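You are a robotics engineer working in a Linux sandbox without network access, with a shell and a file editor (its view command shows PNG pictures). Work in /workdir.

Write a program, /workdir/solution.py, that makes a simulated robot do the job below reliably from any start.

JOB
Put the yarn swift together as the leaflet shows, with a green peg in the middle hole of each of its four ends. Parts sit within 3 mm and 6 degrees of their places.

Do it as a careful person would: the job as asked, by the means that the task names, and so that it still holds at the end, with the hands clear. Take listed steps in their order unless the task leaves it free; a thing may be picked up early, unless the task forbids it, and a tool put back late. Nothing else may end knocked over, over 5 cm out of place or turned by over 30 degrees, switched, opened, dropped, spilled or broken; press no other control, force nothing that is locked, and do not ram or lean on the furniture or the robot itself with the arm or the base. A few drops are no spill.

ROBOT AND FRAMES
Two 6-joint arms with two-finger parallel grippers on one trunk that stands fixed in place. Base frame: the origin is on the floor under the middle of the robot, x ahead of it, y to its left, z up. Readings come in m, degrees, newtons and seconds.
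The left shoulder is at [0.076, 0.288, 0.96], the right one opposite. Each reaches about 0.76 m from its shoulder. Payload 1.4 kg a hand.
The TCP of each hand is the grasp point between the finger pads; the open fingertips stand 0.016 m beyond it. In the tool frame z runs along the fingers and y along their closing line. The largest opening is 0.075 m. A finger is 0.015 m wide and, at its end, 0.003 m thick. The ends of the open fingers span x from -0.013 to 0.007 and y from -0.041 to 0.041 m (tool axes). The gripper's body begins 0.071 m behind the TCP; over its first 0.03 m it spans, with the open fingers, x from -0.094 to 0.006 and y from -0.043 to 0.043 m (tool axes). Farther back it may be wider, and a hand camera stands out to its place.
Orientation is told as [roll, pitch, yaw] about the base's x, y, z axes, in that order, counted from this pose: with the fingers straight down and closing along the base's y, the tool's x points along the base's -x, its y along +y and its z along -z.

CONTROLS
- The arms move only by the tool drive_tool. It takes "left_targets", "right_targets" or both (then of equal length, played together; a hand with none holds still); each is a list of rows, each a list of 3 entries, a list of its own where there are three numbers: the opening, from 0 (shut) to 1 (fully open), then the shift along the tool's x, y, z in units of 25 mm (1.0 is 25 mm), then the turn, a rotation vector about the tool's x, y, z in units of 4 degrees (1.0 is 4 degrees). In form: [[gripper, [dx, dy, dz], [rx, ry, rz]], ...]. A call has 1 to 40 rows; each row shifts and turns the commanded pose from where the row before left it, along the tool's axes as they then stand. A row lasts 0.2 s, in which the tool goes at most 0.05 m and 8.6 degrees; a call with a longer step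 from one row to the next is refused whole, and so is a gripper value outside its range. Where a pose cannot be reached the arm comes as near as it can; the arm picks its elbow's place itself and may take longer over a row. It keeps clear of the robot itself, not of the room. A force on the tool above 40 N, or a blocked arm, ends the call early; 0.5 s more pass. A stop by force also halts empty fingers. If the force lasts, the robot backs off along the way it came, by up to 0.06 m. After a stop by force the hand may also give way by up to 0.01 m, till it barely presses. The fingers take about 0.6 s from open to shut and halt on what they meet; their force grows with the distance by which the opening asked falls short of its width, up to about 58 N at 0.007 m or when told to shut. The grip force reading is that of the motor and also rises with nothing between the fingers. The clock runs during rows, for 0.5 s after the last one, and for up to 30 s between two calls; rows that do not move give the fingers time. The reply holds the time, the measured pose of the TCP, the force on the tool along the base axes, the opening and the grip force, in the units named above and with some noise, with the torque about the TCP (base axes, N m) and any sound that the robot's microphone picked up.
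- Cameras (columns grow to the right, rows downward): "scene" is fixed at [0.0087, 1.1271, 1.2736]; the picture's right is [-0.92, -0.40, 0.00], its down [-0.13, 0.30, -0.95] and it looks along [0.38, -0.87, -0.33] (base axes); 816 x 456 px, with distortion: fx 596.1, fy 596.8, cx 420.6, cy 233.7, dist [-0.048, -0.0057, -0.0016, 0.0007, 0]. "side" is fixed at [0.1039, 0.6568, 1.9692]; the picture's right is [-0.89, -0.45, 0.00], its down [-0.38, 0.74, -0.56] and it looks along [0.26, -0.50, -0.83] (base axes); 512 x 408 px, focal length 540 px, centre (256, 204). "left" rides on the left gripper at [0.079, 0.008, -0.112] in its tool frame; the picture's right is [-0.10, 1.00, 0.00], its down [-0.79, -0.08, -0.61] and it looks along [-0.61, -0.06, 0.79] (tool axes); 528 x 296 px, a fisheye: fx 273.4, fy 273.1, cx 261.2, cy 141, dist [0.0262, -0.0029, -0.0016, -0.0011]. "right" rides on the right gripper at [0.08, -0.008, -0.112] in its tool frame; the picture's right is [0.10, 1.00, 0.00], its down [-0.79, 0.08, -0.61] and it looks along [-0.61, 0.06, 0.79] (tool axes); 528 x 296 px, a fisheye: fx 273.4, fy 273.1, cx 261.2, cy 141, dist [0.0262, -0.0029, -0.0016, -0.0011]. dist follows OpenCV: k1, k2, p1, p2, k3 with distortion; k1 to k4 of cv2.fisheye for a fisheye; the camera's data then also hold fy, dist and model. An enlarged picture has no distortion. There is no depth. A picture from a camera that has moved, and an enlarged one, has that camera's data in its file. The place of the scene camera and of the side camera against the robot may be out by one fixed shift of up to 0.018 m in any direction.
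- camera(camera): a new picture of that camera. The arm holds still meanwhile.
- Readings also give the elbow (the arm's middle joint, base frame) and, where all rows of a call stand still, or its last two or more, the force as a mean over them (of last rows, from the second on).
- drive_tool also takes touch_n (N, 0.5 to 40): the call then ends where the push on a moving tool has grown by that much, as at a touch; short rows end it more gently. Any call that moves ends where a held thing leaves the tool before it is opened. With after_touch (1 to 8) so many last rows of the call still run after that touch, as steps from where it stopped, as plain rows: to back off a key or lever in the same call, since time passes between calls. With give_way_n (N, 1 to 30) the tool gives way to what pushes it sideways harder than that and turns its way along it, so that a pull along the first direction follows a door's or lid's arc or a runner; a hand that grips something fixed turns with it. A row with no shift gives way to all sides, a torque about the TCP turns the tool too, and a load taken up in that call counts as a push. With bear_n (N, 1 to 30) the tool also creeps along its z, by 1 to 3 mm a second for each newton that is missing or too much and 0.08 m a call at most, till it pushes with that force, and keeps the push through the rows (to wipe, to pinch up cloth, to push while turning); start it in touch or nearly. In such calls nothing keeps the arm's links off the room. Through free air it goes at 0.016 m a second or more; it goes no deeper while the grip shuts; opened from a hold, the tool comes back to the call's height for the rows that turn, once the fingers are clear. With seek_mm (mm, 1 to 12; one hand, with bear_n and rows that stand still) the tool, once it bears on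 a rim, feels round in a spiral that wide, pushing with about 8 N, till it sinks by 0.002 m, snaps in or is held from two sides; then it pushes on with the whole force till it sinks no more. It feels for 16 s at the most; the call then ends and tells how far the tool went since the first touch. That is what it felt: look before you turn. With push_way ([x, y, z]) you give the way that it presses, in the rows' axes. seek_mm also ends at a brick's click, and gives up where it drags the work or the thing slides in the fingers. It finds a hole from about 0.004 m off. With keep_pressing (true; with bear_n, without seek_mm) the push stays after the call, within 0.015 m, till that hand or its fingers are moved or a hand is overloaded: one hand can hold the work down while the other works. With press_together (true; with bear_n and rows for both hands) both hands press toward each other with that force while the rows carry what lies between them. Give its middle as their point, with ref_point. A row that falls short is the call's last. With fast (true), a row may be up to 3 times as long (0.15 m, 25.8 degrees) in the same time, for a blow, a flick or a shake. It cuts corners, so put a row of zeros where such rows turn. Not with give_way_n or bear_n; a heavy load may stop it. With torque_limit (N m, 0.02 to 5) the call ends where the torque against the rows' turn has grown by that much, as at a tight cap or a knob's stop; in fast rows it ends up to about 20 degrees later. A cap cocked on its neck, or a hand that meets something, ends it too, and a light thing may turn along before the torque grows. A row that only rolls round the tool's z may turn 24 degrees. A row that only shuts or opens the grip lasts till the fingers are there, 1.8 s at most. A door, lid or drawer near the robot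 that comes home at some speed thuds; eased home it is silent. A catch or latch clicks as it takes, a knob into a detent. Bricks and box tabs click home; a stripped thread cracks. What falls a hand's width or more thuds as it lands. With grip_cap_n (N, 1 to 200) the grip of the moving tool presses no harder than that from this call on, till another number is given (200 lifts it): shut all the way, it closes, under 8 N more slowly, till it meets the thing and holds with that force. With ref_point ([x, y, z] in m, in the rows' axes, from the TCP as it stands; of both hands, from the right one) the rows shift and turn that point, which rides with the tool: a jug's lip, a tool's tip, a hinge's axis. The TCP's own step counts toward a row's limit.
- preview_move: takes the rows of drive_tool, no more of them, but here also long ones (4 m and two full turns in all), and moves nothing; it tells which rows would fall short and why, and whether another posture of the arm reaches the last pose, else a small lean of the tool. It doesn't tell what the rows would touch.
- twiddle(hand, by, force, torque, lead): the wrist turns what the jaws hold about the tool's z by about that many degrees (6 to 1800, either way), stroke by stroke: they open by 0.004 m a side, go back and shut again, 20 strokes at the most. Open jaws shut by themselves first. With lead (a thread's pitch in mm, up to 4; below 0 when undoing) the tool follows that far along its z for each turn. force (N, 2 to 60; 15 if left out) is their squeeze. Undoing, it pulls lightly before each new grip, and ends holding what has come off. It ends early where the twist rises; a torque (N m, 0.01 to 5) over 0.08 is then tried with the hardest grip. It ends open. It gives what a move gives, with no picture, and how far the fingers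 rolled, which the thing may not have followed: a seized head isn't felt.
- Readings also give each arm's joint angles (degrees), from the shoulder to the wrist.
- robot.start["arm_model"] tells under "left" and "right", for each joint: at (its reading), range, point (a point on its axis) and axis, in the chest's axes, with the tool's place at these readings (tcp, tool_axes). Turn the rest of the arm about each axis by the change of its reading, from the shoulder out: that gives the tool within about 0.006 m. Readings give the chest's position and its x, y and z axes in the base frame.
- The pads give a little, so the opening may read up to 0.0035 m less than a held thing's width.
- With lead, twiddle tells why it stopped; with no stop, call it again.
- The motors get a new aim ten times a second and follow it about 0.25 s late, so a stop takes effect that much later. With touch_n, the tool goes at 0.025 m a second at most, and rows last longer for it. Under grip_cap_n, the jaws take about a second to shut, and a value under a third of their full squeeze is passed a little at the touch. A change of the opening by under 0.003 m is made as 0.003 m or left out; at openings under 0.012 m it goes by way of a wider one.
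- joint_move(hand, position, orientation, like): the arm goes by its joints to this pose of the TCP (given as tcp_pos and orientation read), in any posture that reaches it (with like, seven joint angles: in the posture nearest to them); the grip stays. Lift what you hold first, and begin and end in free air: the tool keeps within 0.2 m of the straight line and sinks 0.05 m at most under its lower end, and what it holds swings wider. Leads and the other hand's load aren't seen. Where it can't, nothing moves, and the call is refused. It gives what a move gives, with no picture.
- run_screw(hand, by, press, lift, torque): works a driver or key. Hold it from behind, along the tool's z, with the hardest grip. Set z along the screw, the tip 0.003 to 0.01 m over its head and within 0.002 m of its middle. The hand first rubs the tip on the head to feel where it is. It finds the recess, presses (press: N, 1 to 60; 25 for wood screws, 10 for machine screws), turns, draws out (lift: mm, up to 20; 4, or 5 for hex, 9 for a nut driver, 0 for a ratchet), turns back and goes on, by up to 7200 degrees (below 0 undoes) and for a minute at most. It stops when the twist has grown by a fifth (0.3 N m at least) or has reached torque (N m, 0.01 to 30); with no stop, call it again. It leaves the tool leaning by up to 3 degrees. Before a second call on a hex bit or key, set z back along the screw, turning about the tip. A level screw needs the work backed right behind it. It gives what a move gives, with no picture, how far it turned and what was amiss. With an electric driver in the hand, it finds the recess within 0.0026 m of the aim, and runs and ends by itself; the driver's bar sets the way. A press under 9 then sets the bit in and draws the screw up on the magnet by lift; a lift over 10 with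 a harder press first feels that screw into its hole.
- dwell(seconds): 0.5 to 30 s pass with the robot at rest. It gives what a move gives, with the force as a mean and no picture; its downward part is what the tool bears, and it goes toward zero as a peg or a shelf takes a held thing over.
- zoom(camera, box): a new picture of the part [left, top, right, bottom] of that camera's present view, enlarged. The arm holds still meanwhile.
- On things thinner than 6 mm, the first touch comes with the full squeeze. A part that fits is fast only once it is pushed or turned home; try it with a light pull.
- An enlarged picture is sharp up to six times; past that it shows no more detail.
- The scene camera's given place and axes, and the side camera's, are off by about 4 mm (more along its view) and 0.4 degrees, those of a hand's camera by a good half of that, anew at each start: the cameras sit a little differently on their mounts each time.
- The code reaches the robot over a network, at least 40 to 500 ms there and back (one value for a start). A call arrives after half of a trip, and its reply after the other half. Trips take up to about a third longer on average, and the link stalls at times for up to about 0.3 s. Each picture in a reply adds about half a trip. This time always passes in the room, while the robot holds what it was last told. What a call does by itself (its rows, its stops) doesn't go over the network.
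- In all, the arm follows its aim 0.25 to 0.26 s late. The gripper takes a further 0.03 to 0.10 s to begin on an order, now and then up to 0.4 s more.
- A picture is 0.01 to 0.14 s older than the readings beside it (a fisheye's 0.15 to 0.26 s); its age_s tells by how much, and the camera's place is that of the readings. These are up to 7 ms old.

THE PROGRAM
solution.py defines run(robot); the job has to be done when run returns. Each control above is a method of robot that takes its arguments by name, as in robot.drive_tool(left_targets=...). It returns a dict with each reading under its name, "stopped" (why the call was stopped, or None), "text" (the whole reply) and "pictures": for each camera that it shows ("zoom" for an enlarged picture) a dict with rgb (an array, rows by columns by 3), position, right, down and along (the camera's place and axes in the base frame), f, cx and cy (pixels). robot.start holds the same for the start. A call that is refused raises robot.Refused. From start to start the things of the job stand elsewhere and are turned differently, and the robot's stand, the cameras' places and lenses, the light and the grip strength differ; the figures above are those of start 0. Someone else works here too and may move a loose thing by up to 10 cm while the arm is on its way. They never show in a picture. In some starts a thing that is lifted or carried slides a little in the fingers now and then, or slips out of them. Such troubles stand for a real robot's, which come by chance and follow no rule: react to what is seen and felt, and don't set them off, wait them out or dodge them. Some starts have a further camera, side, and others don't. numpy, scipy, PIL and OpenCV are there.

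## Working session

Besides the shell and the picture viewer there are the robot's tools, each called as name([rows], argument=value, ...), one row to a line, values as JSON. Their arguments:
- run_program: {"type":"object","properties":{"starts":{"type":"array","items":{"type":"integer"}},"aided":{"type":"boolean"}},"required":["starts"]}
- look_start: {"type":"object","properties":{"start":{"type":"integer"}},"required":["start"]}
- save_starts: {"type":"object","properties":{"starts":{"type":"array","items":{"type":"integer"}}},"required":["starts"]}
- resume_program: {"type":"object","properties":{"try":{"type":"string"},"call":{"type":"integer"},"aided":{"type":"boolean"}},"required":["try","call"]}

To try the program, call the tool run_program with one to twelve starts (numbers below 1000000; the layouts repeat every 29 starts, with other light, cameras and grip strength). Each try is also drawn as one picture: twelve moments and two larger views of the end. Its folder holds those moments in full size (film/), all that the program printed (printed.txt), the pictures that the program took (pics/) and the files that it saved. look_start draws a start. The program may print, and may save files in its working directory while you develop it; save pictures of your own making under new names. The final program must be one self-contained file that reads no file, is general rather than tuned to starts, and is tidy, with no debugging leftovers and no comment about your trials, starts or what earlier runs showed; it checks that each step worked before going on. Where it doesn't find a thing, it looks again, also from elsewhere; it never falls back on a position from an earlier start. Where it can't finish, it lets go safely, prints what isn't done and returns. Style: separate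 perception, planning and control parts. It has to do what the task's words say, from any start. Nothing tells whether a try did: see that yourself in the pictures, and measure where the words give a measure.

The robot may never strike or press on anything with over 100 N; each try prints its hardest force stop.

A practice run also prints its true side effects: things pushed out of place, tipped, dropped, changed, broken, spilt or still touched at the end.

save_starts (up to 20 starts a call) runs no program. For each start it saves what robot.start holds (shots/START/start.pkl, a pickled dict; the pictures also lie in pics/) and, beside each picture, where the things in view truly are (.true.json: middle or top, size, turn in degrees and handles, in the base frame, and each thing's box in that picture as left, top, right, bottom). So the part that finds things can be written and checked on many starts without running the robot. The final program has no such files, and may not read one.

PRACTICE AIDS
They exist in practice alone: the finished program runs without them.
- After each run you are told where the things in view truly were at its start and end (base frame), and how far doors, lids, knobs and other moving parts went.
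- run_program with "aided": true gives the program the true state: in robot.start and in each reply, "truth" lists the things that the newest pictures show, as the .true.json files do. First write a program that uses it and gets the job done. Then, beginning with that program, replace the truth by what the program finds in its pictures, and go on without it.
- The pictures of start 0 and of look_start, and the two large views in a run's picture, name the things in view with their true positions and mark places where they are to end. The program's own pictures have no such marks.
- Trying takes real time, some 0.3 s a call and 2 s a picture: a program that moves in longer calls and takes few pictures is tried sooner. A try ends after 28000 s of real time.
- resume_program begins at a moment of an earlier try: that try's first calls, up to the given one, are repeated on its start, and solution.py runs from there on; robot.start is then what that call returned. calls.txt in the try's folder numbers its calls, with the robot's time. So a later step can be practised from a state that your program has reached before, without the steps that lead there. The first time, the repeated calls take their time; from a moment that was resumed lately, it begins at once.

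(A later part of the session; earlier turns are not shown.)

```bash
cd /workdir && cat src/e_job.py
```

```text
SURVEY_POINTS = [(0.47, 0.3), (0.5, 0.08), (0.64, 0.3), (0.38, 0.26), (0.62, 0.05), (0.7, 0.4), (0.38, 0.0)]


class Unfinished(Exception):
    """The job cannot be taken any further."""


@dataclass
class Load:
    """What the working hand holds."""
    name: str
    plan: Transfer
    pose: np.ndarray    # in the tool frame
    origin: np.ndarray  # the tool's pose when it took the part


class Workplace:
    """The two hands, what they know of the table, and their ways of moving and looking about."""

    def __init__(self, robot):
        self.hands = {side: Hand(robot, side) for side in SIDES}
        self.arms = [hand.arm for hand in self.hands.values()]
        self.scene = Scene()
        self.reckoning = Reckoning(self.arms, self.scene)
        self.hand = None    # the hand at work; the other one waits aside
        self.load = None
        self.lost = {}      # where things were last known to be before they went missing

    def travel(self, goal):
        hand, load, points = self.hand, self.load, np.zeros((0, 3))
        if load:
            points = carry(load.pose, self.scene.things[load.name].shape.edges["point"][::3])
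        hand.move(*plan_route(hand.arm, hand.pose, goal, hand.opening, points, self.scene.obstacles(load and load.name)))

    def park(self):
        if self.hand:
            self.travel(level(0.24, 0.34 * SIDES[self.hand.side], TABLE + 0.28) @ pointing(10))
        self.hand = None

    def use(self, side):
        if self.hand is not self.hands[side]:
            self.park()
            self.hand = self.hands[side]
        return self.hand

    def look(self, view=WIDE_VIEW, unsure=(), missing=(), swift_lost=False):
        """Takes a picture, updates the scene and the arms' models; returns the names seen."""
        scene, hand, load = self.scene, self.hand, self.load
        picture = hand.picture(self.reckoning, view)
        if load:
            shape = scene.things[load.name].shape
            doubt = spread((0.4, 1), 0.5, (0.7, 1.5), 0.7 if shape.boxes else 0.01)
            scene.things[load.name] = Item(shape, picture.tool @ load.pose, doubt, True, inverse(load.pose)[:3, 3])
        sighting = Sighting(picture, scene)
        if swift_lost:
            sighting.find_swift()
        new = [name for name in missing if sighting.discover(name)]
        scene.things.update(sighting.items)
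        guesses = {name: scene.expected(name) for name, item in scene.things.items() if name in new or item.held
                   or name not in BOARDS and picture.remoteness(item.place) < max(0.55, 1.2 * item.remoteness)}
        for name in unsure:
            guess = scene.expected(name)
            guesses[name] = replace(guess, spread=spread(3, 3, 3, 3 if guess.shape.boxes else 0.01))
        for name in [*new, *unsure]:
            if name not in scene.built:
                self.reckoning.forget(name)
        sighting.confirm(guesses, unsure)
        self.reckoning.learn(hand.arm, hand.read, sighting.picture.tool, sighting.items, guesses)
        motion = hand.pose @ inverse(sighting.picture.tool)
        scene.update({name: item.moved(motion) for name, item in sighting.items.items()}, unsure)
        if load and load.name in sighting.items:
            load.pose = inverse(hand.pose) @ scene.things[load.name].pose
        return set(sighting.items)

    def missing(self):
        return [name for name in SHAPES if name not in self.scene.things]

    def survey(self, least=0):
        """Looks the table over with both hands until every thing is found."""
        views = itertools.product((0, 35, -35), SURVEY_POINTS, ("right", "left"))
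        for count, (swing, (x, y), side) in enumerate(views):
            if count >= least and not self.missing():
                return
            hand = self.use(side)
            self.travel(overview(hand.arm, (x, y * SIDES[side]), swing))
            self.look(missing=self.missing())
        raise Unfinished("could not find the " + ", ".join(self.missing()))

    def lose(self, name, place):
        self.scene.built.pop(name, None)
        self.scene.things.pop(name)
        self.lost[name] = place

    def search(self, name):
        """Looks for a thing that is no longer where it was: nearby first, then all over."""
        for swing in (0, 40, -40):
            self.travel(overview(self.hand.arm, self.lost[name], swing, distance=0.4))
            if name in self.look(missing=[name]):
                return
        self.survey()

    def views_of_swift(self, unsure=()):
        """Looks at the swift from side after side, even if it was shifted or its arms have spun; yields the names seen."""
        scene = self.scene
        wanted = [name for name in (*FEET, *ARMS) if name in scene.built and name not in unsure]
        for swing in (0, 35, -35, 65, -65):
            self.travel(overview(self.hand.arm, scene.swift[:3, 3], swing))
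            for swift_lost in (False, True):
                before = scene.swift, scene.spin
                seen = self.look(unsure=unsure, swift_lost=swift_lost)
                if wanted[-1] in seen and len(seen & set(wanted)) >= min(2, len(wanted)):
                    yield seen
                    break
                scene.swift, scene.spin = before
                scene.arrange(scene.built)

    def search_swift(self):
        if not any(self.views_of_swift()):
            raise Unfinished("could not find the swift")


# ======================================================================================
# The job
# ======================================================================================

@dataclass(eq=False)
class Step:
    """A part and where it belongs."""
    name: str
    place: np.ndarray   # the part's final pose, in the frame of its host
    host: str           # the part that it goes into; None for the swift's axis or the table
    gate: float         # its height over that place where it meets the pin or the hole


@dataclass
class Misfit:
    """How a part stands to its seat."""
    height: float
    miss: np.ndarray    # of its leading end from the seat's axis, along the room's x and y
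    lean: float
    twist: float

    @classmethod
    def of(cls, item, seat):
        local = inverse(seat) @ item.pose
        end = carry(local, (0, 0, -TENON_LENGTH * (item.shape is PEG))) * (1, 1, 0)
        return cls(local[2, 3], (seat[:3, :3] @ end)[:2], lean_of(local),
                   abs(wrap(yaw_of(local), 180)) if item.shape.boxes else 0.0)


class Builder(Workplace):
    """Takes the parts one by one and fits them."""

    def seat(self, step):
        """The part's place on its host as that was last seen."""
        return (self.scene.things[step.host].pose if step.host else self.scene.swift) @ step.place

    @staticmethod
    def hosts(step):
        """The parts that show where the seat is."""
        return {step.host} if step.host else set(FEET)

    def level_seat(self, step, turned=0.0):
        """The part's place with the swift at rest, and its arms turned on by this much."""
        swift = self.scene.swift
        rest = self.scene.place_of(step.host) if step.host else swift
        return swift @ turn("z", turned) @ inverse(swift) @ rest @ step.place

    def seats(self, step):
        """Where the hand has to bring the part: a peg also turns the arms back square."""
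        return [self.level_seat(step, turned) for turned in (0.0, -self.scene.spin)[:1 + (step.name in PEGS)]]

    def tool_at(self, seat, height):
        """The tool pose that holds the load this high over the seat."""
        return seat @ turn("z", self.load.plan.seat_spin) @ shift(z=height) @ inverse(self.load.pose)

    # ---- taking and letting go

    def reach_for(self, name, plan):
        """Brings the open fingers round the part, looking before every step."""
        hand, grip, things = self.use(plan.side), plan.grip, self.scene.things
        things[name] = replace(things[name], pose=things[name].pose @ turn("z", plan.spin))
        clear = grip.depth + 0.012
        hand.set_opening(grip.opening)
        self.travel(raised(things[name].pose @ grip.tool, clear + 0.04))
        for count in range(14):
            if name not in self.look():
                hand.move(raised(hand.pose, clear))
                self.lose(name, things[name].place)
                raise Mishap(f"the {name} is not where it was")
            grasp = things[name].pose @ grip.tool
            off = (hand.pose - grasp)[:3, 3]
            aside, angle = np.hypot(*off[:2]), apart(hand.pose, grasp)[1]
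            if np.linalg.norm(off) < 0.0018 + 0.0001 * count and angle < 2:
                return
            if aside > 0.015 and off[2] < clear - 0.005:
                hand.nudge(raised(hand.pose, clear - off[2]))
            lined_up = off[2] < clear + 0.01 and aside < 0.0045 and angle < 4
            hand.nudge(raised(grasp, 0.0 if lined_up else clear))
        raise Mishap(f"the hand did not get to the {name}")

    def take(self, name, plan, lift):
        self.reach_for(name, plan)
        hand, things = self.hand, self.scene.things
        load = Load(name, plan, inverse(hand.pose) @ things[name].pose, hand.pose)
        hand.set_opening(0.0)
        if abs(hand.opening - plan.grip.width) > 0.005:
            hand.set_opening(plan.grip.opening)
            raise Mishap(f"the fingers did not close on the {name}")
        self.load = load
        if things[name].shape is SEATED_PEG:
            things[name] = replace(things[name], shape=PEG)
        if lift:
            hand.move(raised(hand.pose, 0.04), pace=0.008)
        self.watch_load()
        offset = carry(load.pose, plan.grip.tool[:3, 3])[1]
        hand.recentre(offset)
        load.pose = shift(y=-offset) @ load.pose

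    def holds(self):
        return self.hand.opening > self.load.plan.grip.width - 0.008

    def watch_load(self, view=WIDE_VIEW):
        """Looks at the held part and what is around it; returns the names seen."""
        seen = self.holds() and (self.look(view) or set())
        if not seen or self.load.name not in seen:
            raise Mishap(f"the {self.load.name} has slipped")
        return seen

    def let_go(self):
        hand, name, grip, things = self.hand, self.load.name, self.load.plan.grip, self.scene.things
        shape = things[name].shape
        things[name] = Item(SEATED_PEG if shape is PEG else shape, hand.pose @ self.load.pose)
        self.load = None
        hand.set_opening(grip.opening)
        hand.move(raised(hand.pose, grip.depth + 0.04), pace=0.012)

    # ---- fitting

    def measure(self, step, close=True):
        """The held part's misfit, from one picture that shows both the part and its seat."""
        view = WIDE_VIEW
        if close and step.name in PEGS:
            around = carry(self.seat(step), corners((-0.04, -0.04, 0), (0.04, 0.04, 0)))
            view = self.hand.view_of(np.r_[around, carry(self.hand.pose @ self.load.pose, [(0, 0, PEG_LENGTH + 0.005)])])
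        for view in (view, WIDE_VIEW):
            if self.watch_load(view) & self.hosts(step):
                return Misfit.of(self.scene.things[step.name], self.seat(step))
        raise SwiftLost("the swift is not where it was")

    def approach(self, step):
        """Brings the held part near its seat, to where the camera has a free view of the pin or hole."""
        load, scene = self.load, self.scene
        shape = scene.things[step.name].shape
        load.plan.seat_spin = best_spin(self.hand.arm, self.seats(step), load.plan.grip, grips_for(shape)[1],
                                        scene.besides(step.name))[1]
        if step.name in PEGS:
            self.travel(self.tool_at(self.level_seat(step), step.gate + PEG_LENGTH + 0.015))
            return self.measure(step, close=False)
        poses = [self.tool_at(self.seat(step), step.gate + 0.025) @ shift(y=aside)
                 for aside in ((0.04, -0.04) if step.gate else (0.0,))]
        self.travel(max(poses, key=lambda pose: min(self.hand.arm.margin(pose), 1000 * nearest_gap(
            carry(pose @ load.pose, shape.edges["point"]), scene.besides(step.name, *BOARDS, *scene.built)))))
        return self.measure(step)

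    def hover(self, step, aim, misfit):
        """Brings the held part to rest just over its gate, with its leading end at the aim."""
        for count in range(20):
            height = misfit.height - step.gate
            off = np.linalg.norm(misfit.miss - aim)
            if 0.0015 < height < 0.007 and off < 0.0006 + 0.0001 * count and max(misfit.lean, misfit.twist) < 1.5:
                return
            goal = max(0.0045, 0.25 * height, min(0.012, 0.5 * off))
            self.hand.nudge(shift(*aim) @ self.tool_at(self.level_seat(step), step.gate + goal), pace=0.013)
            misfit = self.measure(step)
        raise Mishap(f"the hand did not come to rest over the {step.name}'s place")

    def dive(self, step, aim):
        """Lowers the hovering part and coaxes it down the bevel; returns how it stands then."""
        push, goal, touching, stalled, last = aim, -0.004, False, 0, np.inf
        for _ in range(8):
            self.hand.nudge(shift(*push) @ self.tool_at(self.seat(step), step.gate + goal), pace=0.015, touching=touching)
            if stalled:
                self.hand.stir(0.001 + 0.0015 * stalled)
            misfit = self.measure(step)
            height, off = misfit.height - step.gate, misfit.miss - aim
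            touching, on_flat = height < 0.0012, height > -0.0005
            stalled, last = (stalled + 1) * (touching and height > last - 0.0003), height
            if height < -0.0055 or on_flat and (stalled or np.linalg.norm(off) > 0.002) or stalled > 2:
                break
            push, goal = (push - off, height - 0.005) if touching else (aim, -0.004)
        return misfit

    def thread(self, step, misfit):
        """Gets the held part started on the pin or in its hole."""
        aim = np.zeros(2)
        for _ in range(10):
            self.hover(step, aim, misfit)
            misfit = self.dive(step, aim)
            height, off = misfit.height - step.gate, np.linalg.norm(misfit.miss)
            if height < -0.0055:
                return
            if -0.0005 < height < 0.0012:   # on the flat, so it is farther off than the bevel is wide
                aim = 0.7 * aim - 0.6 * unit(misfit.miss) * max(0.0, PIN_BEVEL + 0.0005 - off)
            self.hand.nudge(raised(self.hand.pose, 0.009 - min(height, 0.0)), touching=height < 0.0012)
            misfit = self.measure(step)
        raise Unfinished(f"the {step.name} would not go in")

    def sink(self, step):
        """Lowers the held part the rest of the way along the pin and presses it home."""
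        height = Misfit.of(self.scene.things[step.name], self.seat(step)).height
        for _ in range(8):
            self.hand.nudge(self.tool_at(self.seat(step), max(height - 0.022, -0.003)), touching=True)
            if height < 0.019:
                self.hand.press(self.seat(step)[:3, 3], 3.5)
            height = self.measure(step).height
            if height < 0.002:
                return

    def ease_in(self, step):
        """Lowers a peg home and turns the arms square with it, ending without weight on them."""
        force = 3.0
        for _ in range(24):
            height = self.measure(step).height
            above = Misfit.of(self.scene.things[step.name], self.level_seat(step)).height
            if height < 0.0015 and above > -0.0008 and abs(self.scene.spin) < 1.5:
                return
            if height > 0.0015 and above < height - 0.002:      # it sticks, and the arm gives way
                self.hand.press(self.seat(step)[:3, 3], force)
                force = min(1.5 * force, 15.0)
            turned = -np.clip(self.scene.spin, -8, 8) * (height < 0.004)
            self.hand.nudge(self.tool_at(self.level_seat(step, turned), max(0.0004, 0.3 * above - 0.001)), pace=0.005)

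    def set_down(self, seat):
        """Sets the held part on the table."""
        self.travel(self.tool_at(seat, 0.03))
        for _ in range(6):
            self.watch_load()
            height = self.scene.things[self.load.name].place[2] - seat[2, 3]
            if height < 0.0015:
                return
            self.hand.nudge(self.tool_at(seat, 0.004 if height > 0.015 else -0.003))

    def deliver(self, step):
        """Fits the held part, lets go of it and checks that it sits."""
        scene, name = self.scene, step.name
        if not step.gate:
            self.set_down(self.seat(step))
        else:
            if not self.is_started(step):
                self.thread(step, self.approach(step))
            (self.ease_in if name in PEGS else self.sink)(step)
        self.let_go()
        if not step.gate:
            if name not in self.look(unsure=[name]):
                self.lose(name, scene.things[name].place)
            return
        scene.built[name] = scene.built.get(step.host, np.eye(4)) @ step.place
        self.inspect([step])

    def is_started(self, step):
        """Whether the part is on the pin or in its hole."""
        misfit = Misfit.of(self.scene.things[step.name], self.seat(step))
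        return misfit.height < step.gate - 0.004 and misfit.height > -0.004 and np.linalg.norm(misfit.miss) < 0.005

    def sits(self, step):
        misfit = Misfit.of(self.scene.things[step.name], self.seat(step))
        if not step.gate:
            return abs(misfit.height) < 0.004 and np.linalg.norm(misfit.miss) < 0.01 and misfit.lean < 3
        return abs(misfit.height) < 0.0025 and np.linalg.norm(misfit.miss) < 0.003 and misfit.lean < 4.5

    def inspect(self, steps):
        """Looks at parts that should be in place, and strikes off those that are not."""
        scene, names, astray = self.scene, [step.name for step in steps], {}

        def unproven(steps, seen):
            shown = [step for step in steps if step.name in seen and seen & self.hosts(step) - {step.name}]
            astray.update({step.name: scene.things[step.name] for step in shown})
            return [step for step in steps if step not in shown or not self.sits(step)]

        steps = unproven(steps, self.look(unsure=names))
        if steps:
            self.hand.wait(3.0)
            for seen in itertools.islice(self.views_of_swift(unsure=names), 3):
                steps = unproven(steps, seen)
                if not steps:
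                    break
        for step in steps:
            self.lose(step.name, scene.things[step.name].place)
            if step.name in astray:
                scene.things[step.name] = astray[step.name]

    def recover(self):
        """After a mishap: notes a part that has left the fingers, and gets the hand clear."""
        hand, load = self.hand, self.load
        if load and not self.holds():
            self.load = None
            self.lose(load.name, (hand.pose @ load.pose)[:3, 3])
            hand.set_opening(load.plan.grip.opening)
        hand.move(raised(hand.pose, max(0.0, TABLE + 0.16 - hand.pose[2, 3])), pace=0.012)

    def perform(self, step):
        """Goes on with a part from however things stand, until it is in its place."""
        name, scene, swift_lost = step.name, self.scene, False
        for _ in range(10):
            try:
                if swift_lost:
                    self.search_swift()
                    swift_lost = False
                if not self.load:
                    if name in self.missing():
                        self.search(name)
                    if name in scene.built or not step.gate and self.sits(step):
                        return
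                    plan = plan_transfer(self.arms, scene.things[name], self.seats(step), scene.besides(name))
                    if plan is None:
                        raise Unfinished(f"the {name} is out of reach")
                    self.take(name, plan, lift=not self.is_started(step))
                self.deliver(step)
            except Mishap as mishap:
                print(f"Trying again: {mishap}.")
                swift_lost |= isinstance(mishap, SwiftLost)
                self.recover()
        raise Unfinished(f"the {name} does not sit in its place")

    # ---- the leaflet's steps

    def peg_steps(self):
        """The pegs, nearest first, each with a hole, farthest from their board first."""
        scene, things = self.scene, self.scene.things
        rack = np.mean([things[name].place for name in PEGS], axis=0)
        holes = [(arm, shift(way * PEG_HOLE, 0, BAR_HEIGHT / 2)) for arm in ARMS for way in (-1, 1)]
        holes.sort(key=lambda hole: -np.linalg.norm((scene.place_of(hole[0]) @ hole[1])[:3, 3] - rack))
        pegs = sorted(PEGS, key=lambda name: np.linalg.norm(things[name].place - scene.swift[:3, 3]))
        return [Step(name, hole, arm, TENON_LENGTH) for name, (arm, hole) in zip(pegs, holes)]

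    def set_base(self):
        scene = self.scene
        scene.swift = plan_site(self.arms, scene)
        self.perform(Step("base", np.eye(4), None, 0.0))
        base = scene.things["base"]
        scene.swift = level(*base.place[:2], TABLE + BAR_HEIGHT / 2, yaw_of(base.pose))
        scene.built["base"] = np.eye(4)

    def build(self):
        scene = self.scene
        if not scene.built:
            for side in SIDES:
                self.use(side)
            self.survey(least=4)
            self.set_base()
        self.perform(Step("cross foot", turn("z", 90), None, PIN_TOP))
        self.perform(Step("disc", shift(z=DISC_SEAT), None, PIN_TOP - BAR_HEIGHT / 2))
        self.perform(Step("lower arm", shift(z=ARM_SEAT), None, PIN_TOP - ARM_SEAT + BAR_HEIGHT / 2))
        self.perform(Step("upper arm", turn("z", 90), "lower arm", PIN_TOP - ARM_SEAT))
        steps = self.steps = getattr(self, "steps", None) or self.peg_steps()
        for _ in range(6):
            for step in steps:
                self.perform(step)
            self.travel(overview(self.hand.arm, scene.swift[:3, 3]))
            self.inspect(steps)
            if abs(scene.spin) > 3:
                scene.built.pop(steps[-1].name, None)
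            if all(name in scene.built for name in PEGS):
                return
        raise Unfinished("the pegs do not stay in their places")

    def withdraw(self):
        """Puts back whatever the hand still holds, and parks it."""
        if self.load:
            self.travel(raised(self.load.origin, 0.03))
            self.hand.nudge(self.load.origin)
            self.let_go()
        self.park()


def run(robot):
    builder = Builder(robot)
    try:
        builder.build()
        print("The yarn swift is together.")
    except (Unfinished, Mishap, robot.Refused) as reason:
        print(f"Not finished: {reason}.")
    try:
        builder.withdraw()
    except (Mishap, robot.Refused) as reason:
        print(f"The hands are not parked: {reason}.")
```

```bash
cd /workdir && cat dev/z_debug.py dev/x_base.py dev/x1.py dev/x2.py xrun.sh dev/xrun.sh 2>/dev/null; cat dev/relook.py dev/rat.py dev/sm.py dev/common.py dev/tr.sh
```

```text
# ---- development tracing (not part of the final program)
import pickle as _pickle, time as _time, traceback as _tb, io as _io, base64 as _b64, zlib as _zl
_LOG = open("trace.txt", "w")
_REC, _LOOKS = [], {}
_STATE = dict(call=0, t=0.0, last={})
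def _p(*a): print(*a, file=_LOG, flush=True)
def _f(v, n=1): return "[" + " ".join(f"{x:.{n}f}" for x in np.ravel(v)) + "]"
def _d(a, b):
    e = untwist(inverse(a) @ b); return _f(e[:3] * 1000) + _f(np.degrees(e[3:]))
class _Robot:
    def __init__(self, robot): self._r, self.start, self.Refused = robot, robot.start, robot.Refused
    def __getattr__(self, name):
        def call(**kw):
            r = getattr(self._r, name)(**kw)
            _STATE["call"] += 1; _STATE["t"] = r.get("time_s", _STATE["t"]); _STATE["last"] = r
            keep = {k: v for k, v in r.items() if k not in ("pictures", "text", "arm_model")}
            keep["pictures"] = {c: {k: v for k, v in p.items() if k != "rgb"} for c, p in (r.get("pictures") or {}).items()}
            _REC.append((name, kw, keep))
            for line in r.get("text", "").splitlines():
                if "sound" in line or "heard" in line or "stopped" in line or "short" in line: _p("   !!", _STATE["call"], line[:200])
            return r
        return call
def _dumps(obj):
    names = {id(v): k for k, v in globals().items() if isinstance(v, Shape) or isinstance(v, type) and v.__module__ == Shape.__module__}
    class P(_pickle.Pickler):
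        def persistent_id(s, o): return "robot" if isinstance(o, _Robot) else names.get(id(o))
    f = _io.BytesIO(); P(f, 4).dump(obj); return _zl.compress(f.getvalue())
def _loads(blob, robot):
    class U(_pickle.Unpickler):
        def persistent_load(s, k): return robot if k == "robot" else globals()[k]
    return U(_io.BytesIO(_zl.decompress(blob))).load()
def _wrap(cls, name, before=None, after=None):
    inner = getattr(cls, name)
    def outer(self, *a, **k):
        if before: before(self, *a, **k)
        out = inner(self, *a, **k)
        if after: after(self, out, *a, **k)
        return out
    setattr(cls, name, outer)
_SHORT = {"one board": "B1", "other board": "B2", "base": "ba", "cross foot": "ft", "lower arm": "lo", "upper arm": "up", "disc": "di",
          "first peg": "p1", "second peg": "p2", "third peg": "p3", "fourth peg": "p4"}
_TRUE = {"base": "swift base", "cross foot": "dark cross foot", "disc": "bearing disc", "lower arm": "swift arm", "upper arm": "swift arm"}
def _off(name, item):
    c = [t["centre"][:2] for t in _STATE["last"].get("truth") or [] if t["name"].endswith(_TRUE.get(name) or ("yarn peg" if "peg" in name else "board"))]
    return min((item.place[:2] - np.array(x) for x in c), key=np.linalg.norm) * 1000 if c else None
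def _mis(self, step):
    m = Misfit.of(self.scene.things[step.name], self.seat(step))
    return f"h{1000 * m.height:.1f} m{_f(1000 * (turn('z', 180 - yaw_of(self.hand.pose))[:2, :2] @ m.miss))} l{m.lean:.1f} t{m.twist:.1f}"
def _looked(self, seen, *a, **k):
    th, step = self.scene.things, _STATE.get("step")
    s = " ".join(f"{_SHORT.get(n, n)}{min(99, th[n].support * 100):.0f}" for n in th if n in seen)
    offs = [o for o in (_off(n, th[n]) for n in seen) if o is not None]
    if offs: s += " W" + _f(np.median(offs, axis=0), 0)
    if step and step.name in seen and self.scene.swift is not None:
        if self.load or k.get("unsure"): s += " " + _mis(self, step)
        if self.load and step.name in PEGS: s += f" above{1000 * Misfit.of(th[step.name], self.level_seat(step)).height:.1f}"
        if self.load and apart(self.load.pose, inverse(self.load.plan.grip.tool))[1] > 2.5: s += " hand" + _d(inverse(self.load.plan.grip.tool), self.load.pose)
        if not self.load and not k.get("unsure") and "plan" in _STATE: s += " grasp" + _d(th[step.name].pose, self.hand.pose @ inverse(_STATE["plan"].grip.tool))
    if "lower arm" in self.scene.built and abs(self.scene.spin) > 1: s += f" spin{self.scene.spin:.1f}"
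    if k.get("swift_lost"): s += " SWIFT" + _f(self.scene.swift[:2, 3], 3) + f"y{yaw_of(self.scene.swift):.0f}"
    if k.get("missing"):
        s += "\n      " + " ".join(f"{_SHORT[n]}{_f(th[n].place, 3)}y{yaw_of(th[n].pose):.0f}l{lean_of(th[n].pose):.1f}" for n in k["missing"] if n in th)
    _p(f"  #{_STATE['call']} {self.hand.side[0]} {s}")
def _looking(self, *a, **k): _LOOKS[_STATE["call"] + 1] = _dumps((self, a, k, _STATE.get("step")))
_wrap(Workplace, "look", before=_looking, after=_looked)
def _taking(self, name, plan, *a, **k):
    _STATE["plan"] = plan
    _p(f"TAKE {name} #{_STATE['call']} t={_STATE['t']} {plan.side} tilt {lean_of(plan.grip.tool):.0f} x{plan.grip.tool[0,3]*1000:.0f} spins {plan.spin} {plan.seat_spin} cost {plan.cost:.0f} at {_f(self.scene.things[name].place, 3)}")
_wrap(Builder, "take", before=_taking)
def _performing(self, step):
    _STATE.update(step=step); _STATE.pop("plan", None)
    if step.name not in self.scene.built:
        _LOOKS[-_STATE["call"]] = _dumps((self, (), {}, step))
        _p(f"STEP {step.name} #{_STATE['call']} seat {_f(self.seat(step)[:3,3],3)} yaw {yaw_of(self.seat(step)):.0f} errors", *[_f(a.errors[:6]) + _f(a.errors[9:12], 0) for a in self.arms])
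_wrap(Builder, "perform", before=_performing)
for _n in ("search", "search_swift", "survey", "dive", "sink", "ease_in", "let_go", "recover", "lose"):
    _wrap(Builder, _n, before=lambda self, *a, _n=_n, **k: _p("   >", _n, *[_f(1000 * x) if isinstance(x, np.ndarray) else x for x in a if not isinstance(x, Step)]))
_wrap(Hand, "stir", after=lambda self, out, r: _p(f"    stir {1000 * r:.1f}"))
_wrap(Hand, "press", after=lambda self, out, point, force: _p(f"    press {force:.0f}"))
_wrap(Hand, "nudge", after=lambda self, out, *a, **k: _p(f"     nudge err{_f((self.pose - a[-1])[:3, 3] * 1000)} lag{_f(self.lag[:3] * 1000)} F{_f(_STATE['last'][self.side + '_force'], 0)} w{self.opening*1000:.1f}"))
_wrap(Hand, "set_opening", after=lambda self, out, o: _p(f"     jaw {o*1000:.0f} -> {self.opening*1000:.1f}"))
def print(*a, _print=print, **k):
    _print(*a, **k)
    if "file" not in k: _p("SAID", *a)
_run, _RESUME = run, None
def run(robot):
    t0 = _time.time(); wrapped = _Robot(robot)
    if _RESUME:
        state = _loads(_b64.b64decode(_RESUME), wrapped)[0]
        Builder.__init__ = lambda self, robot: vars(self).update(vars(state))
    try: _run(wrapped)
    except Exception:
        _p(_tb.format_exc()); raise
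    finally:
        _p(f"END real {_time.time() - t0:.0f}s cpu {_time.process_time():.0f}s calls {_STATE['call']}")
        _pickle.dump(dict(start=robot.start, calls=_REC, looks=_LOOKS), open("rec.pkl", "wb"))
def show(tag):
    r=_STATE["last"]; T=r.get("truth") or []
    b=[t for t in T if t['name'].endswith('base')]
    if not b: return _p(tag,'no base')
    o=np.array(b[0]['centre']); arms=[t for t in T if t['name'].endswith('swift arm')]
    pegs=[t for t in T if 'yarn peg' in t['name'] and np.linalg.norm((t['centre']-o)[:2])<0.2]
    pegs.sort(key=lambda t:np.arctan2(*(t['centre']-o)[1::-1]))
    _p('X',_STATE['call'],tag,r.get('time_s') or '','b%d,%d'%tuple(np.round(o[:2]*1000)),' '.join('a%d/%d/%d'%(round(t['centre'][2]*1000)-779,t['yaw'],min(t['tilt'],180-t['tilt'])) for t in arms),
       ' '.join('p%d/%d/%d'%(round(t['centre'][2]*1000)-822,t['yaw'],t['tilt']) for t in pegs),*[s[0]+_f(r[s+'_force'],0) for s in SIDES if s+'_force' in r])
def watch(b,tag,n=3):
    for k in range(n): b.hand.wait(0.5); show(tag)
Builder.withdraw=lambda self: None
def experiment(b):
    hand, scene = b.hand, b.scene
    step=[s for s in b.steps if s.name=="fourth peg"][0]
    end=(b.level_seat(step)@shift(x=0.02*np.sign(step.place[0,3])))[:3,3]
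    yaw=yaw_of(scene.place_of("lower arm"))+90
    yaw=wrap(yaw,180)
    tool=level(*end,yaw)@grip_at(0,0,10)
    hand.set_opening(0.0)
    b.travel(raised(tool,0.04)); b.look(); show('above')
    hand.nudge(raised(tool,0.01)); b.look()
    for depth,n in ((0.003,8),(0.003,1),(0.005,1),(0.008,8),(0.008,1),(0.012,1),(0.012,1)):
        hand.move(raised(tool,0.02)); hand.move(raised(tool,0.01))
        hand.nudge(raised(tool,-depth),pace=0.002); show('press %.1f at %.1f'%(depth*1000,1000*(hand.pose-tool)[2,3]))
        hand._drive([raised(hand.aim,0.024*(k+1)/n) for k in range(n)]); show('snap %d'%n)
        watch(b,'  wait',2)
Builder.build=experiment
def experiment(b):
    right, scene = b.hand, b.scene
    step=[s for s in b.steps if s.name=="fourth peg"][0]
    b.travel(level(0.36,-0.33,0.95,0)@pointing(10))
    left=b.hand=b.hands["left"]
    hub=(scene.swift@shift(z=ARM_SEAT+BAR_HEIGHT/2))[:3,3]
    tool=level(*hub,yaw_of(scene.swift)+45-180)@grip_at(0,0,42)
    tool=shift(*(hub-carry(tool,(0.005,0,0.016))))@tool
    left.set_opening(0.016)
    b.travel(raised(tool,0.12)); b.look(); show('over')
    b.travel(raised(tool,0.04)); b.look(); show('over')
    left.nudge(raised(tool,0.018)); b.look()
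    left.nudge(raised(tool,0.006)); b.look()
    left.nudge(raised(tool,-0.003)); b.look(); show('touch')
    low=swayed(left.aim[:3,3],-15*left.give(hub))@left.aim
    left._drive(blend("left",left.aim,low,np.linspace(0.1,1,10))); show('clamped'); b.look()
    _p('X hand off',_d(tool,left.pose))
    hand=b.hand=right
    end=(b.level_seat(step)@shift(x=0.02*np.sign(step.place[0,3])))[:3,3]
    tool=level(*end,wrap(yaw_of(scene.place_of("lower arm"))+90,180))@grip_at(0,0,10)
    hand.set_opening(0.0)
    b.travel(raised(tool,0.04)); b.look(); show('above')
    for depth,n in ((0.008,1),(0.012,1),(0.016,1),(0.022,1)):
        hand.move(raised(tool,0.02)); hand.move(raised(tool,0.01))
        hand.nudge(raised(tool,-depth),pace=0.004); show('press %.1f at %.1f'%(depth*1000,1000*(hand.pose-tool)[2,3]))
        hand._drive([raised(hand.aim,0.04)]); show('snap %d'%n)
        watch(b,'  wait',2)
    b.hand=left
    left._drive(blend("left",left.aim,raised(left.read,0.01),np.linspace(0.1,1,10))); show('unclamped')
    watch(b,'  wait',2)
Builder.build=experiment
#!/bin/sh
# xrun.sh RUNFOLDER CALL experiment.py
cd /workdir; python3 dev/resume.py $1 $2; cat dev/x_base.py dev/$3 >> solution.py; python3 -c "import ast;ast.parse(open('/workdir/solution.py').read())"
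"""relook.py RUN call[:fit] ... : repeats these looks with the present source from the recorded state; overlays them"""
from common import *
def folder_of(a): return a if os.path.isdir(a) else sorted(glob.glob(f'/workdir/runs/*_start{a}'))[-1]
class Run:
    def __init__(s,folder):
        s.folder=folder; D=pickle.load(open(folder+'/rec.pkl','rb')); s.start,s.calls,s.looks=D['start'],D['calls'],D['looks']
        files=sorted(glob.glob(folder+'/pics/*_zoom.png'),key=lambda f:int(os.path.basename(f).split('_')[0]))
        s.files=dict(zip([n+1 for n,c in enumerate(s.calls) if c[0]=='zoom'],files))
    def zoom(s,**k):
        r=dict(s.calls[s.n-1][2]); r['pictures']={'zoom':dict(r['pictures']['zoom'],rgb=cv2.imread(s.files[s.n])[...,::-1])}; return r
    def builder(s,n):
        import io,zlib
        s.n=n
        class U(pickle.Unpickler):
            def persistent_load(u,k): return s if k=='robot' else globals()[k]
        b,a,k,step=U(io.BytesIO(zlib.decompress(s.looks[n]))).load()
        return b,dict(args=a,kw=k,step=step)
    def look(s,n,**over):
        """(builder, seen, fits, picture)"""
        b,L=s.builder(n); G=fit.__globals__; inner=G['fit']; fits=[]; pics=[]
        def spy(picture,items,others=()):
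            r=inner(picture,items,others); fits.append((picture,items,others,r)); return r
        G['fit']=spy; take=b.hand.picture; b.hand.picture=lambda *a:(pics.append(take(*a)),pics[0])[1]
        try: seen=b.look(*L['args'],**{**L['kw'],**over})
        finally: G['fit']=inner
        return b,seen,fits,pics[0].moved(b.hand.pose@inverse(pics[0].tool))
    def truth(s,n): return s.calls[n-1][2].get('truth') or []
if __name__=='__main__':
    ims=[]; R=None
    for a in sys.argv[1:]:
        if a.startswith('s') or a.startswith('runs'): R=Run(folder_of(a[1:] if a[0]=='s' else a)); continue
        n=int(a.split(':')[0]); b,seen,fits,q=R.look(n)
        print(n,sorted(seen),len(fits),' | '.join(' '.join('%.2f/%d'%(i.support,i.seen) for i in f[3][1]) for f in fits[-6:]))
        if ':' in a:
            p,items,others,(q,res)=fits[int(a.split(':')[1])]; im=overlay(q,res,others,S=1)
        else: im=overlay(q,[b.scene.things[k] for k in seen],[v for k,v in b.scene.things.items() if k not in seen and v.shape is not BOARD],S=1)
        cv2.putText(im,a,(5,18),0,0.6,(0,255,0),2); ims.append(im)
    mont(ims,'/workdir/dev/m1.png',min(3,len(ims)))
"""rat.py START from to : compact view of the swift's true state per call, beside the trace"""
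from relook import *
import re
R=Run(folder_of(sys.argv[1])); tr={}
pend=[]
for line in open(R.folder+'/trace.txt'):
    m=re.match(r'  #(\d+) ',line)
    if m:
        h=re.search(r' h-?\d.*',line); tr[int(m[1])]=(' '.join(pend),h[0][:60] if h else ''); pend=[]
    elif re.match(r' +(>|stir|press|jaw)|STEP|TAKE|SAID',line): pend.append(' '.join(line.split()[:3]).replace('> ',''))
for n in range(int(sys.argv[2]),min(int(sys.argv[3]),len(R.calls))+1):
    c=R.calls[n-1]; T=R.truth(n)
    b=[t for t in T if t['name'].endswith('base')]
    if not b: continue
    b=b[0]; o=np.array(b['centre'])
    arms=[t for t in T if t['name'].endswith('swift arm')]
    pegs=[t for t in T if 'yarn peg' in t['name'] and np.linalg.norm((t['centre']-o)[:2])<0.2]
    pegs.sort(key=lambda t:np.arctan2(*(t['centre']-o)[1::-1]))
    F=c[2].get('left_force') if 'left_targets' in c[1] else c[2].get('right_force') if 'right_targets' in c[1] else None
    print(n,c[0][0],'%6s'%(c[2].get('time_s') or ''),'b%d,%d'%tuple(np.round(o[:2]*1000)),' '.join('a%d/%d/%d'%(round(t['centre'][2]*1000)-779,t['yaw'],min(t['tilt'],180-t['tilt'])) for t in arms),
       ' '.join('p%d/%d/%d'%(round(t['centre'][2]*1000)-822,t['yaw'],t['tilt']) for t in pegs), *tr.get(n,''))
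"""sm.py RUN [starts] : one line per step"""
import sys,glob,re
for f in sorted(glob.glob(f'/workdir/runs/{sys.argv[1]}_start*/trace.txt'),key=lambda f:int(re.search(r'start(\d+)',f)[1])):
    s=re.search(r'start(\d+)',f)[1]
    if sys.argv[2:] and s not in sys.argv[2:]: continue
    out=f'== {s}:'; cur=None; W=[]
    for l in open(f):
        if l.startswith('STEP'): m=re.match(r'STEP (.*) #(\d+)',l); out+=' | '+(m[1][:2]+m[1].split()[-1][0] if ' ' in m[1] else m[1][:2])+'#'+m[2]+' '
        elif l.startswith('TAKE'): m=re.search(r'(left|right) tilt (\d+).*cost (\d+)',l); out+=m[1][0].upper()+m[2]+(f'c{m[3]}' if int(m[3])>15 else '')
        elif '> dive' in l: out+='d'
        elif 'stir' in l: out+='s'
        elif l.startswith('SAID'): out+=' <'+l[5:].strip().replace('Trying again: ','')[:60]+'> '
        elif '> lose' in l: out+=' LOSE '
        elif '> search_swift' in l: out+=' SS '
        elif '> survey' in l and '|' in out: out+=' SURVEY '
        elif l.startswith('END') or 'Error' in l: out+=' '+l.strip()
        m=re.search(r'W\[(\S+) (\S+)\]',l)
        if m: W.append(max(abs(float(m[1])),abs(float(m[2]))))
    print(out[:900],'Wmax',max(W[4:] or [0]))
import sys, pickle, time, glob, os
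sys.path.insert(0,'/workdir/dev')
from mont import mont
for _f in sorted(glob.glob('/workdir/src/[a-z]_*.py')):
    exec(compile(open(_f).read(), _f, 'exec'))
np.set_printoptions(precision=2, suppress=True, linewidth=170)
def rpose(r,h): return rigid(Rotation.from_euler('xyz', r[h+'_orientation'], degrees=True).as_matrix() @ FINGERS_DOWN, r[h+'_tcp_pos'])
def overlay(pic, items, others=(), S=1.5, gain=170):
    im=cv2.resize(np.clip(pic.rgb[...,::-1]*gain,0,255).astype(np.uint8),None,fx=S,fy=S,interpolation=cv2.INTER_CUBIC)
    for k,it in enumerate(items):
        e,o=visible_edges(pic,it,list(items)+list(others))
        if not len(e): continue
        f=match_edges(pic,it.pose,e,o,2.0); P=carry(it.pose,e['point']); miss=edge_equations(pic,P,f)[0]
        for u,g in zip(pic.project(P)[0],f.valid&(abs(miss)<1.2)):
            cv2.circle(im,tuple(((u+0.5)*S-0.5).round().astype(int)),1,(255,255,0) if g else (0,0,255),-1)
        cv2.putText(im,'%.2f/%d'%(it.support,it.seen),(5,40+18*k),0,0.5,(0,255,255),1)
    return im
#!/bin/sh
# tr.sh START [from-pattern] : newest trace of a start
f=$(ls -d /workdir/runs/*_start$1 | tail -1)/trace.txt
sed -n "/${2:-.}/,\$p" $f | grep -v -E "^ +(nudge|jaw)" | cut -c1-${3:-150}
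```

```bash
cd /workdir && ls runs | tail -20; sed -n '/STEP first peg/,$p' runs/027_start2/trace.txt | cut -c1-170 | head -70
```

```text
026_start0
026_start2
026_start3
026_start4
026_start6
026_start7
027_start1
027_start10
027_start12
027_start2
027_start3
027_start4
027_start6
027_start7
027_start8
027_start9
028_start10
029_start10
030_start10
031_start10
```

```bash
cd /workdir && sed -n '/STEP .* peg/,$p' runs/027_start2/trace.txt | cut -c1-170 | head -90
```

```text
STEP second peg #170 seat [0.447 0.184 0.788] yaw 91 errors [-0.5 -0.3 0.3 1.9 1.9 -1.3][10 0 1] [0.1 0.6 0.5 -7.8 -0.0 -1.5][-23 -6 7]
TAKE second peg #170 t=264.6 left tilt 28 x0 spins 300 255 cost 2 at [0.405 -0.128 0.764]
     jaw 40 -> 39.5
  #173 l p199 p299 p399 p472 W[4 0] grasp[-6.2 3.1 101.1][0.3 -0.4 -0.4]
     nudge err[1.4 -0.8 3.3] lag[0.7 -1.4 -0.8] F[0 0 1] w39.5
  #175 l p199 p299 p399 p494 up99 W[3 1] grasp[0.5 0.2 63.3][0.2 0.1 0.0]
     nudge err[0.9 -3.2 0.5] lag[0.4 -1.5 -3.8] F[-0 0 2] w39.5
  #177 l p276 p392 up99 W[3 0] grasp[0.9 -0.7 0.4][0.2 0.5 0.1]
     jaw 0 -> 13.7
  #180 l p199 p288 p399 up99 W[4 0] h8.5 m[248.7 -196.9] l0.7 t0.0 above10.1
  #182 l ba84 p290 lo97 up99 ft93 W[3 3] h116.5 m[-2.3 -7.7] l0.2 t0.0 above115.6
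     nudge err[1.9 -0.0 5.4] lag[1.8 1.9 3.6] F[1 -1 0] w13.7
  #184 l ba99 p262 lo99 up96 W[3 3] h48.0 m[1.9 0.2] l1.3 t0.0 above47.4 hand[1.2 -0.1 -1.2][0.3 -2.7 -0.1]
     nudge err[0.3 -0.1 -1.1] lag[1.0 1.5 -1.8] F[0 0 1] w13.7
  #186 l ba99 p262 lo99 up98 W[3 3] h24.1 m[-0.4 0.2] l0.3 t0.0 above23.7 hand[1.1 -0.4 -1.1][-0.4 -2.9 -0.1]
     nudge err[-0.4 0.6 -1.2] lag[1.2 1.5 -0.5] F[-1 0 -0] w13.7
  #188 l ba94 p268 lo99 up99 ft99 W[3 2] h20.5 m[-2.1 0.4] l0.3 t0.0 above20.3 hand[1.0 -0.4 -0.9][-0.4 -3.1 -0.1]
     nudge err[0.3 0.1 -1.0] lag[2.5 0.8 1.0] F[-3 1 0] w13.7
  #190 l ba99 p268 lo99 up99 ft99 W[2 2] h20.8 m[-0.5 0.9] l0.1 t0.0 above20.6 hand[1.0 -0.4 -1.0][-0.4 -3.2 -0.1]
   > dive [0.0 0.0]
     nudge err[1.9 -0.2 2.3] lag[3.1 -0.3 1.9] F[-0 0 -0] w13.7
  #192 l ba97 p276 lo99 up97 ft99 W[2 2] h15.1 m[0.9 1.2] l0.3 t0.0 above15.0 hand[0.9 -0.4 -0.9][-0.4 -3.5 -0.2]
     nudge err[2.7 -1.4 3.6] lag[3.1 -0.3 1.9] F[-0 -0 0] w13.7
  #194 l ba99 p281 lo99 up93 ft99 W[2 2] h13.4 m[1.6 -1.1] l0.4 t0.0 above13.4 hand[0.9 -0.3 -0.9][-0.3 -3.5 -0.1]
     nudge err[3.6 -1.5 3.3] lag[3.1 -0.3 1.9] F[1 -0 1] w13.7
  #196 l ba97 p289 lo99 up94 ft99 W[2 3] h13.3 m[1.6 -1.0] l1.8 t0.0 above11.4 hand[0.9 -0.2 -0.8][-0.0 -3.4 -0.1]
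     nudge err[4.8 -2.9 1.5] lag[3.1 -0.3 1.9] F[1 -1 1] w13.7
    stir 2.5
  #199 l ba99 p290 lo99 up90 ft99 W[2 3] h13.3 m[1.2 1.3] l2.1 t0.0 above7.7 hand[0.9 -0.2 -0.9][-0.0 -3.4 -0.1] spin1.9
     nudge err[5.8 -0.6 4.6] lag[3.1 -0.3 1.9] F[0 0 1] w13.7
    stir 4.0
  #202 l ba99 p294 lo99 up88 ft99 W[2 3] h13.4 m[1.3 0.5] l0.9 t0.0 above6.9 hand[0.8 -0.3 -0.8][-0.2 -3.3 -0.1] spin2.6
     nudge err[1.1 -0.2 -2.5] lag[3.1 -0.3 1.9] F[-1 0 -1] w13.7
  #204 l ba97 p270 lo99 up99 ft99 W[3 2] h16.5 m[1.2 1.6] l3.4 t0.0 above16.9 hand[0.8 -0.3 -0.9][-0.3 -3.5 -0.1] spin2.6
     nudge err[2.2 -0.5 4.0] lag[2.7 -0.3 4.7] F[-2 1 0] w13.7
  #206 l ba99 p267 lo99 up99 W[3 2] h25.4 m[2.1 0.5] l0.2 t0.0 above25.6 hand[0.8 -0.3 -0.9][-0.3 -3.1 -0.1] spin2.5
     nudge err[0.8 -0.5 1.1] lag[1.3 -0.4 0.5] F[0 -1 -0] w13.7
  #208 l ba99 p269 lo99 up98 ft99 W[2 2] h22.9 m[-0.5 0.3] l0.9 t0.0 above22.9 spin2.5
   > dive [0.0 0.0]
     nudge err[1.0 -0.3 0.8] lag[1.4 -0.3 -0.4] F[0 0 1] w13.7
  #210 l ba99 p286 lo99 up94 ft99 W[3 2] h13.5 m[0.4 -0.8] l0.3 t0.0 above13.4 hand[0.6 -0.2 -0.8][-0.1 -2.5 -0.1] spin2.5
     nudge err[1.4 -1.0 1.3] lag[1.4 -0.3 -0.4] F[1 1 1] w13.7
  #212 l ba99 p289 lo99 up90 ft97 W[3 3] h13.4 m[1.0 -1.1] l2.5 t0.0 above9.4 hand[0.8 -0.2 -1.0][0.1 -2.8 -0.1] spin2.7
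     nudge err[3.6 -3.3 2.4] lag[1.4 -0.3 -0.4] F[0 -0 2] w13.7
    stir 2.5
  #215 l ba88 p285 lo99 up88 ft99 W[2 4] h13.3 m[0.6 -0.5] l0.7 t0.0 above6.7 hand[0.7 -0.3 -1.0][-0.2 -2.7 -0.1] spin1.7
     nudge err[4.0 -2.5 4.3] lag[1.4 -0.3 -0.4] F[0 -0 3] w13.7
    stir 4.0
  #218 l ba90 p278 lo99 up90 ft99 W[2 4] h13.4 m[0.7 -0.6] l1.4 t0.0 above6.3 hand[0.7 -0.4 -1.0][-0.3 -2.7 -0.1]
     nudge err[-0.9 -1.1 -3.1] lag[1.4 -0.3 -0.4] F[-0 0 -0] w13.7
  #220 l ba99 p276 lo99 up93 W[3 2] h15.1 m[0.1 -0.4] l5.0 t0.0 above15.4 hand[0.6 -0.4 -0.9][-0.4 -2.6 -0.1]
     nudge err[1.3 -0.5 4.2] lag[3.1 0.1 3.3] F[-1 -1 0] w13.7
  #222 l ba99 p266 lo99 up99 W[3 2] h25.3 m[1.5 0.1] l0.6 t0.0 above25.5 hand[0.7 -0.3 -1.0][-0.3 -2.5 -0.1]
     nudge err[1.6 -0.2 1.0] lag[2.5 0.5 -0.8] F[-1 -1 0] w13.7
  #224 l ba99 p269 lo99 up99 W[3 2] h22.1 m[1.3 0.5] l0.4 t0.0 above22.3 hand[0.6 -0.3 -0.9][-0.4 -2.5 -0.1]
     nudge err[0.0 0.2 -0.7] lag[1.7 0.6 -1.5] F[0 -0 -1] w13.7
  #226 l ba97 p271 lo99 up99 ft99 W[3 2] h20.9 m[-1.8 0.4] l1.2 t0.0 above21.1
     nudge err[-0.1 0.3 -3.2] lag[2.2 -0.1 -0.5] F[1 0 1] w13.7
  #228 l ba99 p272 lo99 up97 ft99 W[3 2] h17.8 m[-2.3 0.9] l1.6 t0.0 above18.1
     nudge err[1.4 0.2 0.2] lag[3.4 -0.5 3.1] F[1 0 -0] w13.7
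  #230 l ba97 p273 lo99 up97 W[3 2] h21.5 m[-0.1 0.2] l0.6 t0.0 above21.8
   > dive [0.0 0.0]
     nudge err[2.5 -0.6 4.3] lag[2.9 -0.9 2.8] F[-1 0 0] w13.7
  #232 l ba96 p281 lo99 up99 W[3 2] h17.8 m[1.7 0.2] l0.5 t0.0 above17.8
     nudge err[1.9 -0.4 -0.1] lag[2.9 -0.9 2.8] F[1 -1 -0] w13.7
  #234 l ba99 p278 lo99 up99 ft99 W[3 2] h14.8 m[-0.3 0.5] l1.8 t0.0 above13.5 spin1.1
     nudge err[2.1 -0.8 1.1] lag[2.9 -0.9 2.8] F[0 -0 1] w13.7
  #236 l ba99 p280 lo99 up99 ft99 W[4 3] h9.2 m[0.4 -0.2] l0.2 t0.0 above9.3 spin1.5
   > ease_in
  #237 l ba95 p280 lo99 up98 ft99 W[4 2] h9.2 m[0.4 -0.2] l0.4 t0.0 above9.4 spin1.5
     nudge err[1.3 -0.5 3.4] lag[1.6 -0.4 2.1] F[-0 -0 1] w13.7
  #239 l ba94 p280 lo99 up99 ft99 W[3 2] h6.3 m[0.6 -0.1] l0.5 t0.0 above5.0
     nudge err[0.1 -0.4 -1.1] lag[1.2 -0.2 -0.9] F[-2 0 1] w13.7
  #241 l ba99 p279 lo99 up95 ft99 W[3 2] h4.0 m[0.4 0.4] l2.8 t0.0 above-0.6 spin1.6
    press 3
     nudge err[-1.0 0.4 -0.9] lag[0.4 0.1 -0.3] F[-1 1 0] w13.7
  #244 l ba99 p280 lo99 up98 ft97 W[3 3] h3.1 m[0.5 0.3] l2.4 t0.0 above-0.5 spin1.2
    press 4
     nudge err[-1.0 -0.6 -1.1] lag[2.7 -0.4 3.8] F[-1 0 -0] w13.7
  #247 l ba99 lo99 up99 ft97 W[4 3] spin1.9
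SAID Trying again: the second peg has slipped.
   > recover
   > ease_in
  #249 l p275 lo77 W[3 3] h53.8 m[-8.2 1.9] l3.6 t0.0 above53.8 hand[-3.7 0.1 2.2][0.7 3.3 -0.1] spin1.8
  #250 l p282 lo85 ft99 W[3 3] h53.7 m[-8.2 1.7] l3.6 t0.0 above53.7 hand[-3.6 0.1 2.3][0.5 3.3 -0.1] spin1.8
SAID Trying again: the swift is not where it was.
   > recover
   > search_swift
  #253 l p282 W[3 2] h206.2 m[-135.6 -88.7] l2.8 t0.0 above206.2 hand[-3.7 0.2 2.3][0.5 3.4 -0.1] spin1.8
  #254 l p279 W[3 2] h206.2 m[-135.7 -88.8] l2.9 t0.0 above206.2 hand[-3.7 0.2 2.3][0.4 3.5 -0.1] SWIFT[0.449 0.081]y2
```

```bash
cd /workdir/dev && python3 relook.py s2 180 184 190 194 208 236
```

```text
180 ['first peg', 'second peg', 'third peg', 'upper arm'] 5 0.88/135 | 1.00/97 | 1.00/97 | 1.00/135 0.88/135 1.00/217 0.55/51 1.00/97 | 1.00/135 0.88/135 1.00/217 1.00/97
184 ['base', 'lower arm', 'second peg', 'upper arm'] 36 0.18/158 | 0.19/103 | 0.23/118 | 0.29/136 | 1.00/58 0.62/136 0.00/7 1.00/209 0.96/163 0.00/0 | 1.00/58 0.62/136 1.00/209 0.96/163
190 ['base', 'cross foot', 'lower arm', 'second peg', 'upper arm'] 36 0.15/160 | 0.24/103 | 0.22/121 | 0.23/138 | 1.00/58 0.68/136 0.00/5 1.00/152 0.99/197 1.00/27 | 1.00/58 0.68/136 1.00/152 0.99/197 1.00/27
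194 ['base', 'cross foot', 'lower arm', 'second peg', 'upper arm'] 3 0.83/122 | 1.00/48 0.81/122 0.00/5 1.00/142 0.93/196 1.00/30 | 1.00/48 0.81/122 1.00/142 0.93/196 1.00/30
208 ['base', 'cross foot', 'lower arm', 'second peg', 'upper arm'] 36 0.22/155 | 0.23/103 | 0.21/122 | 0.21/138 | 1.00/58 0.69/137 0.00/5 1.00/158 0.98/199 1.00/27 | 1.00/58 0.69/137 1.00/158 0.98/199 1.00/27
236 ['base', 'cross foot', 'lower arm', 'second peg', 'upper arm'] 3 0.80/114 | 0.97/55 0.80/110 0.00/0 1.00/162 1.00/207 1.00/30 | 1.00/55 0.80/110 1.00/162 0.99/208 1.00/30
```

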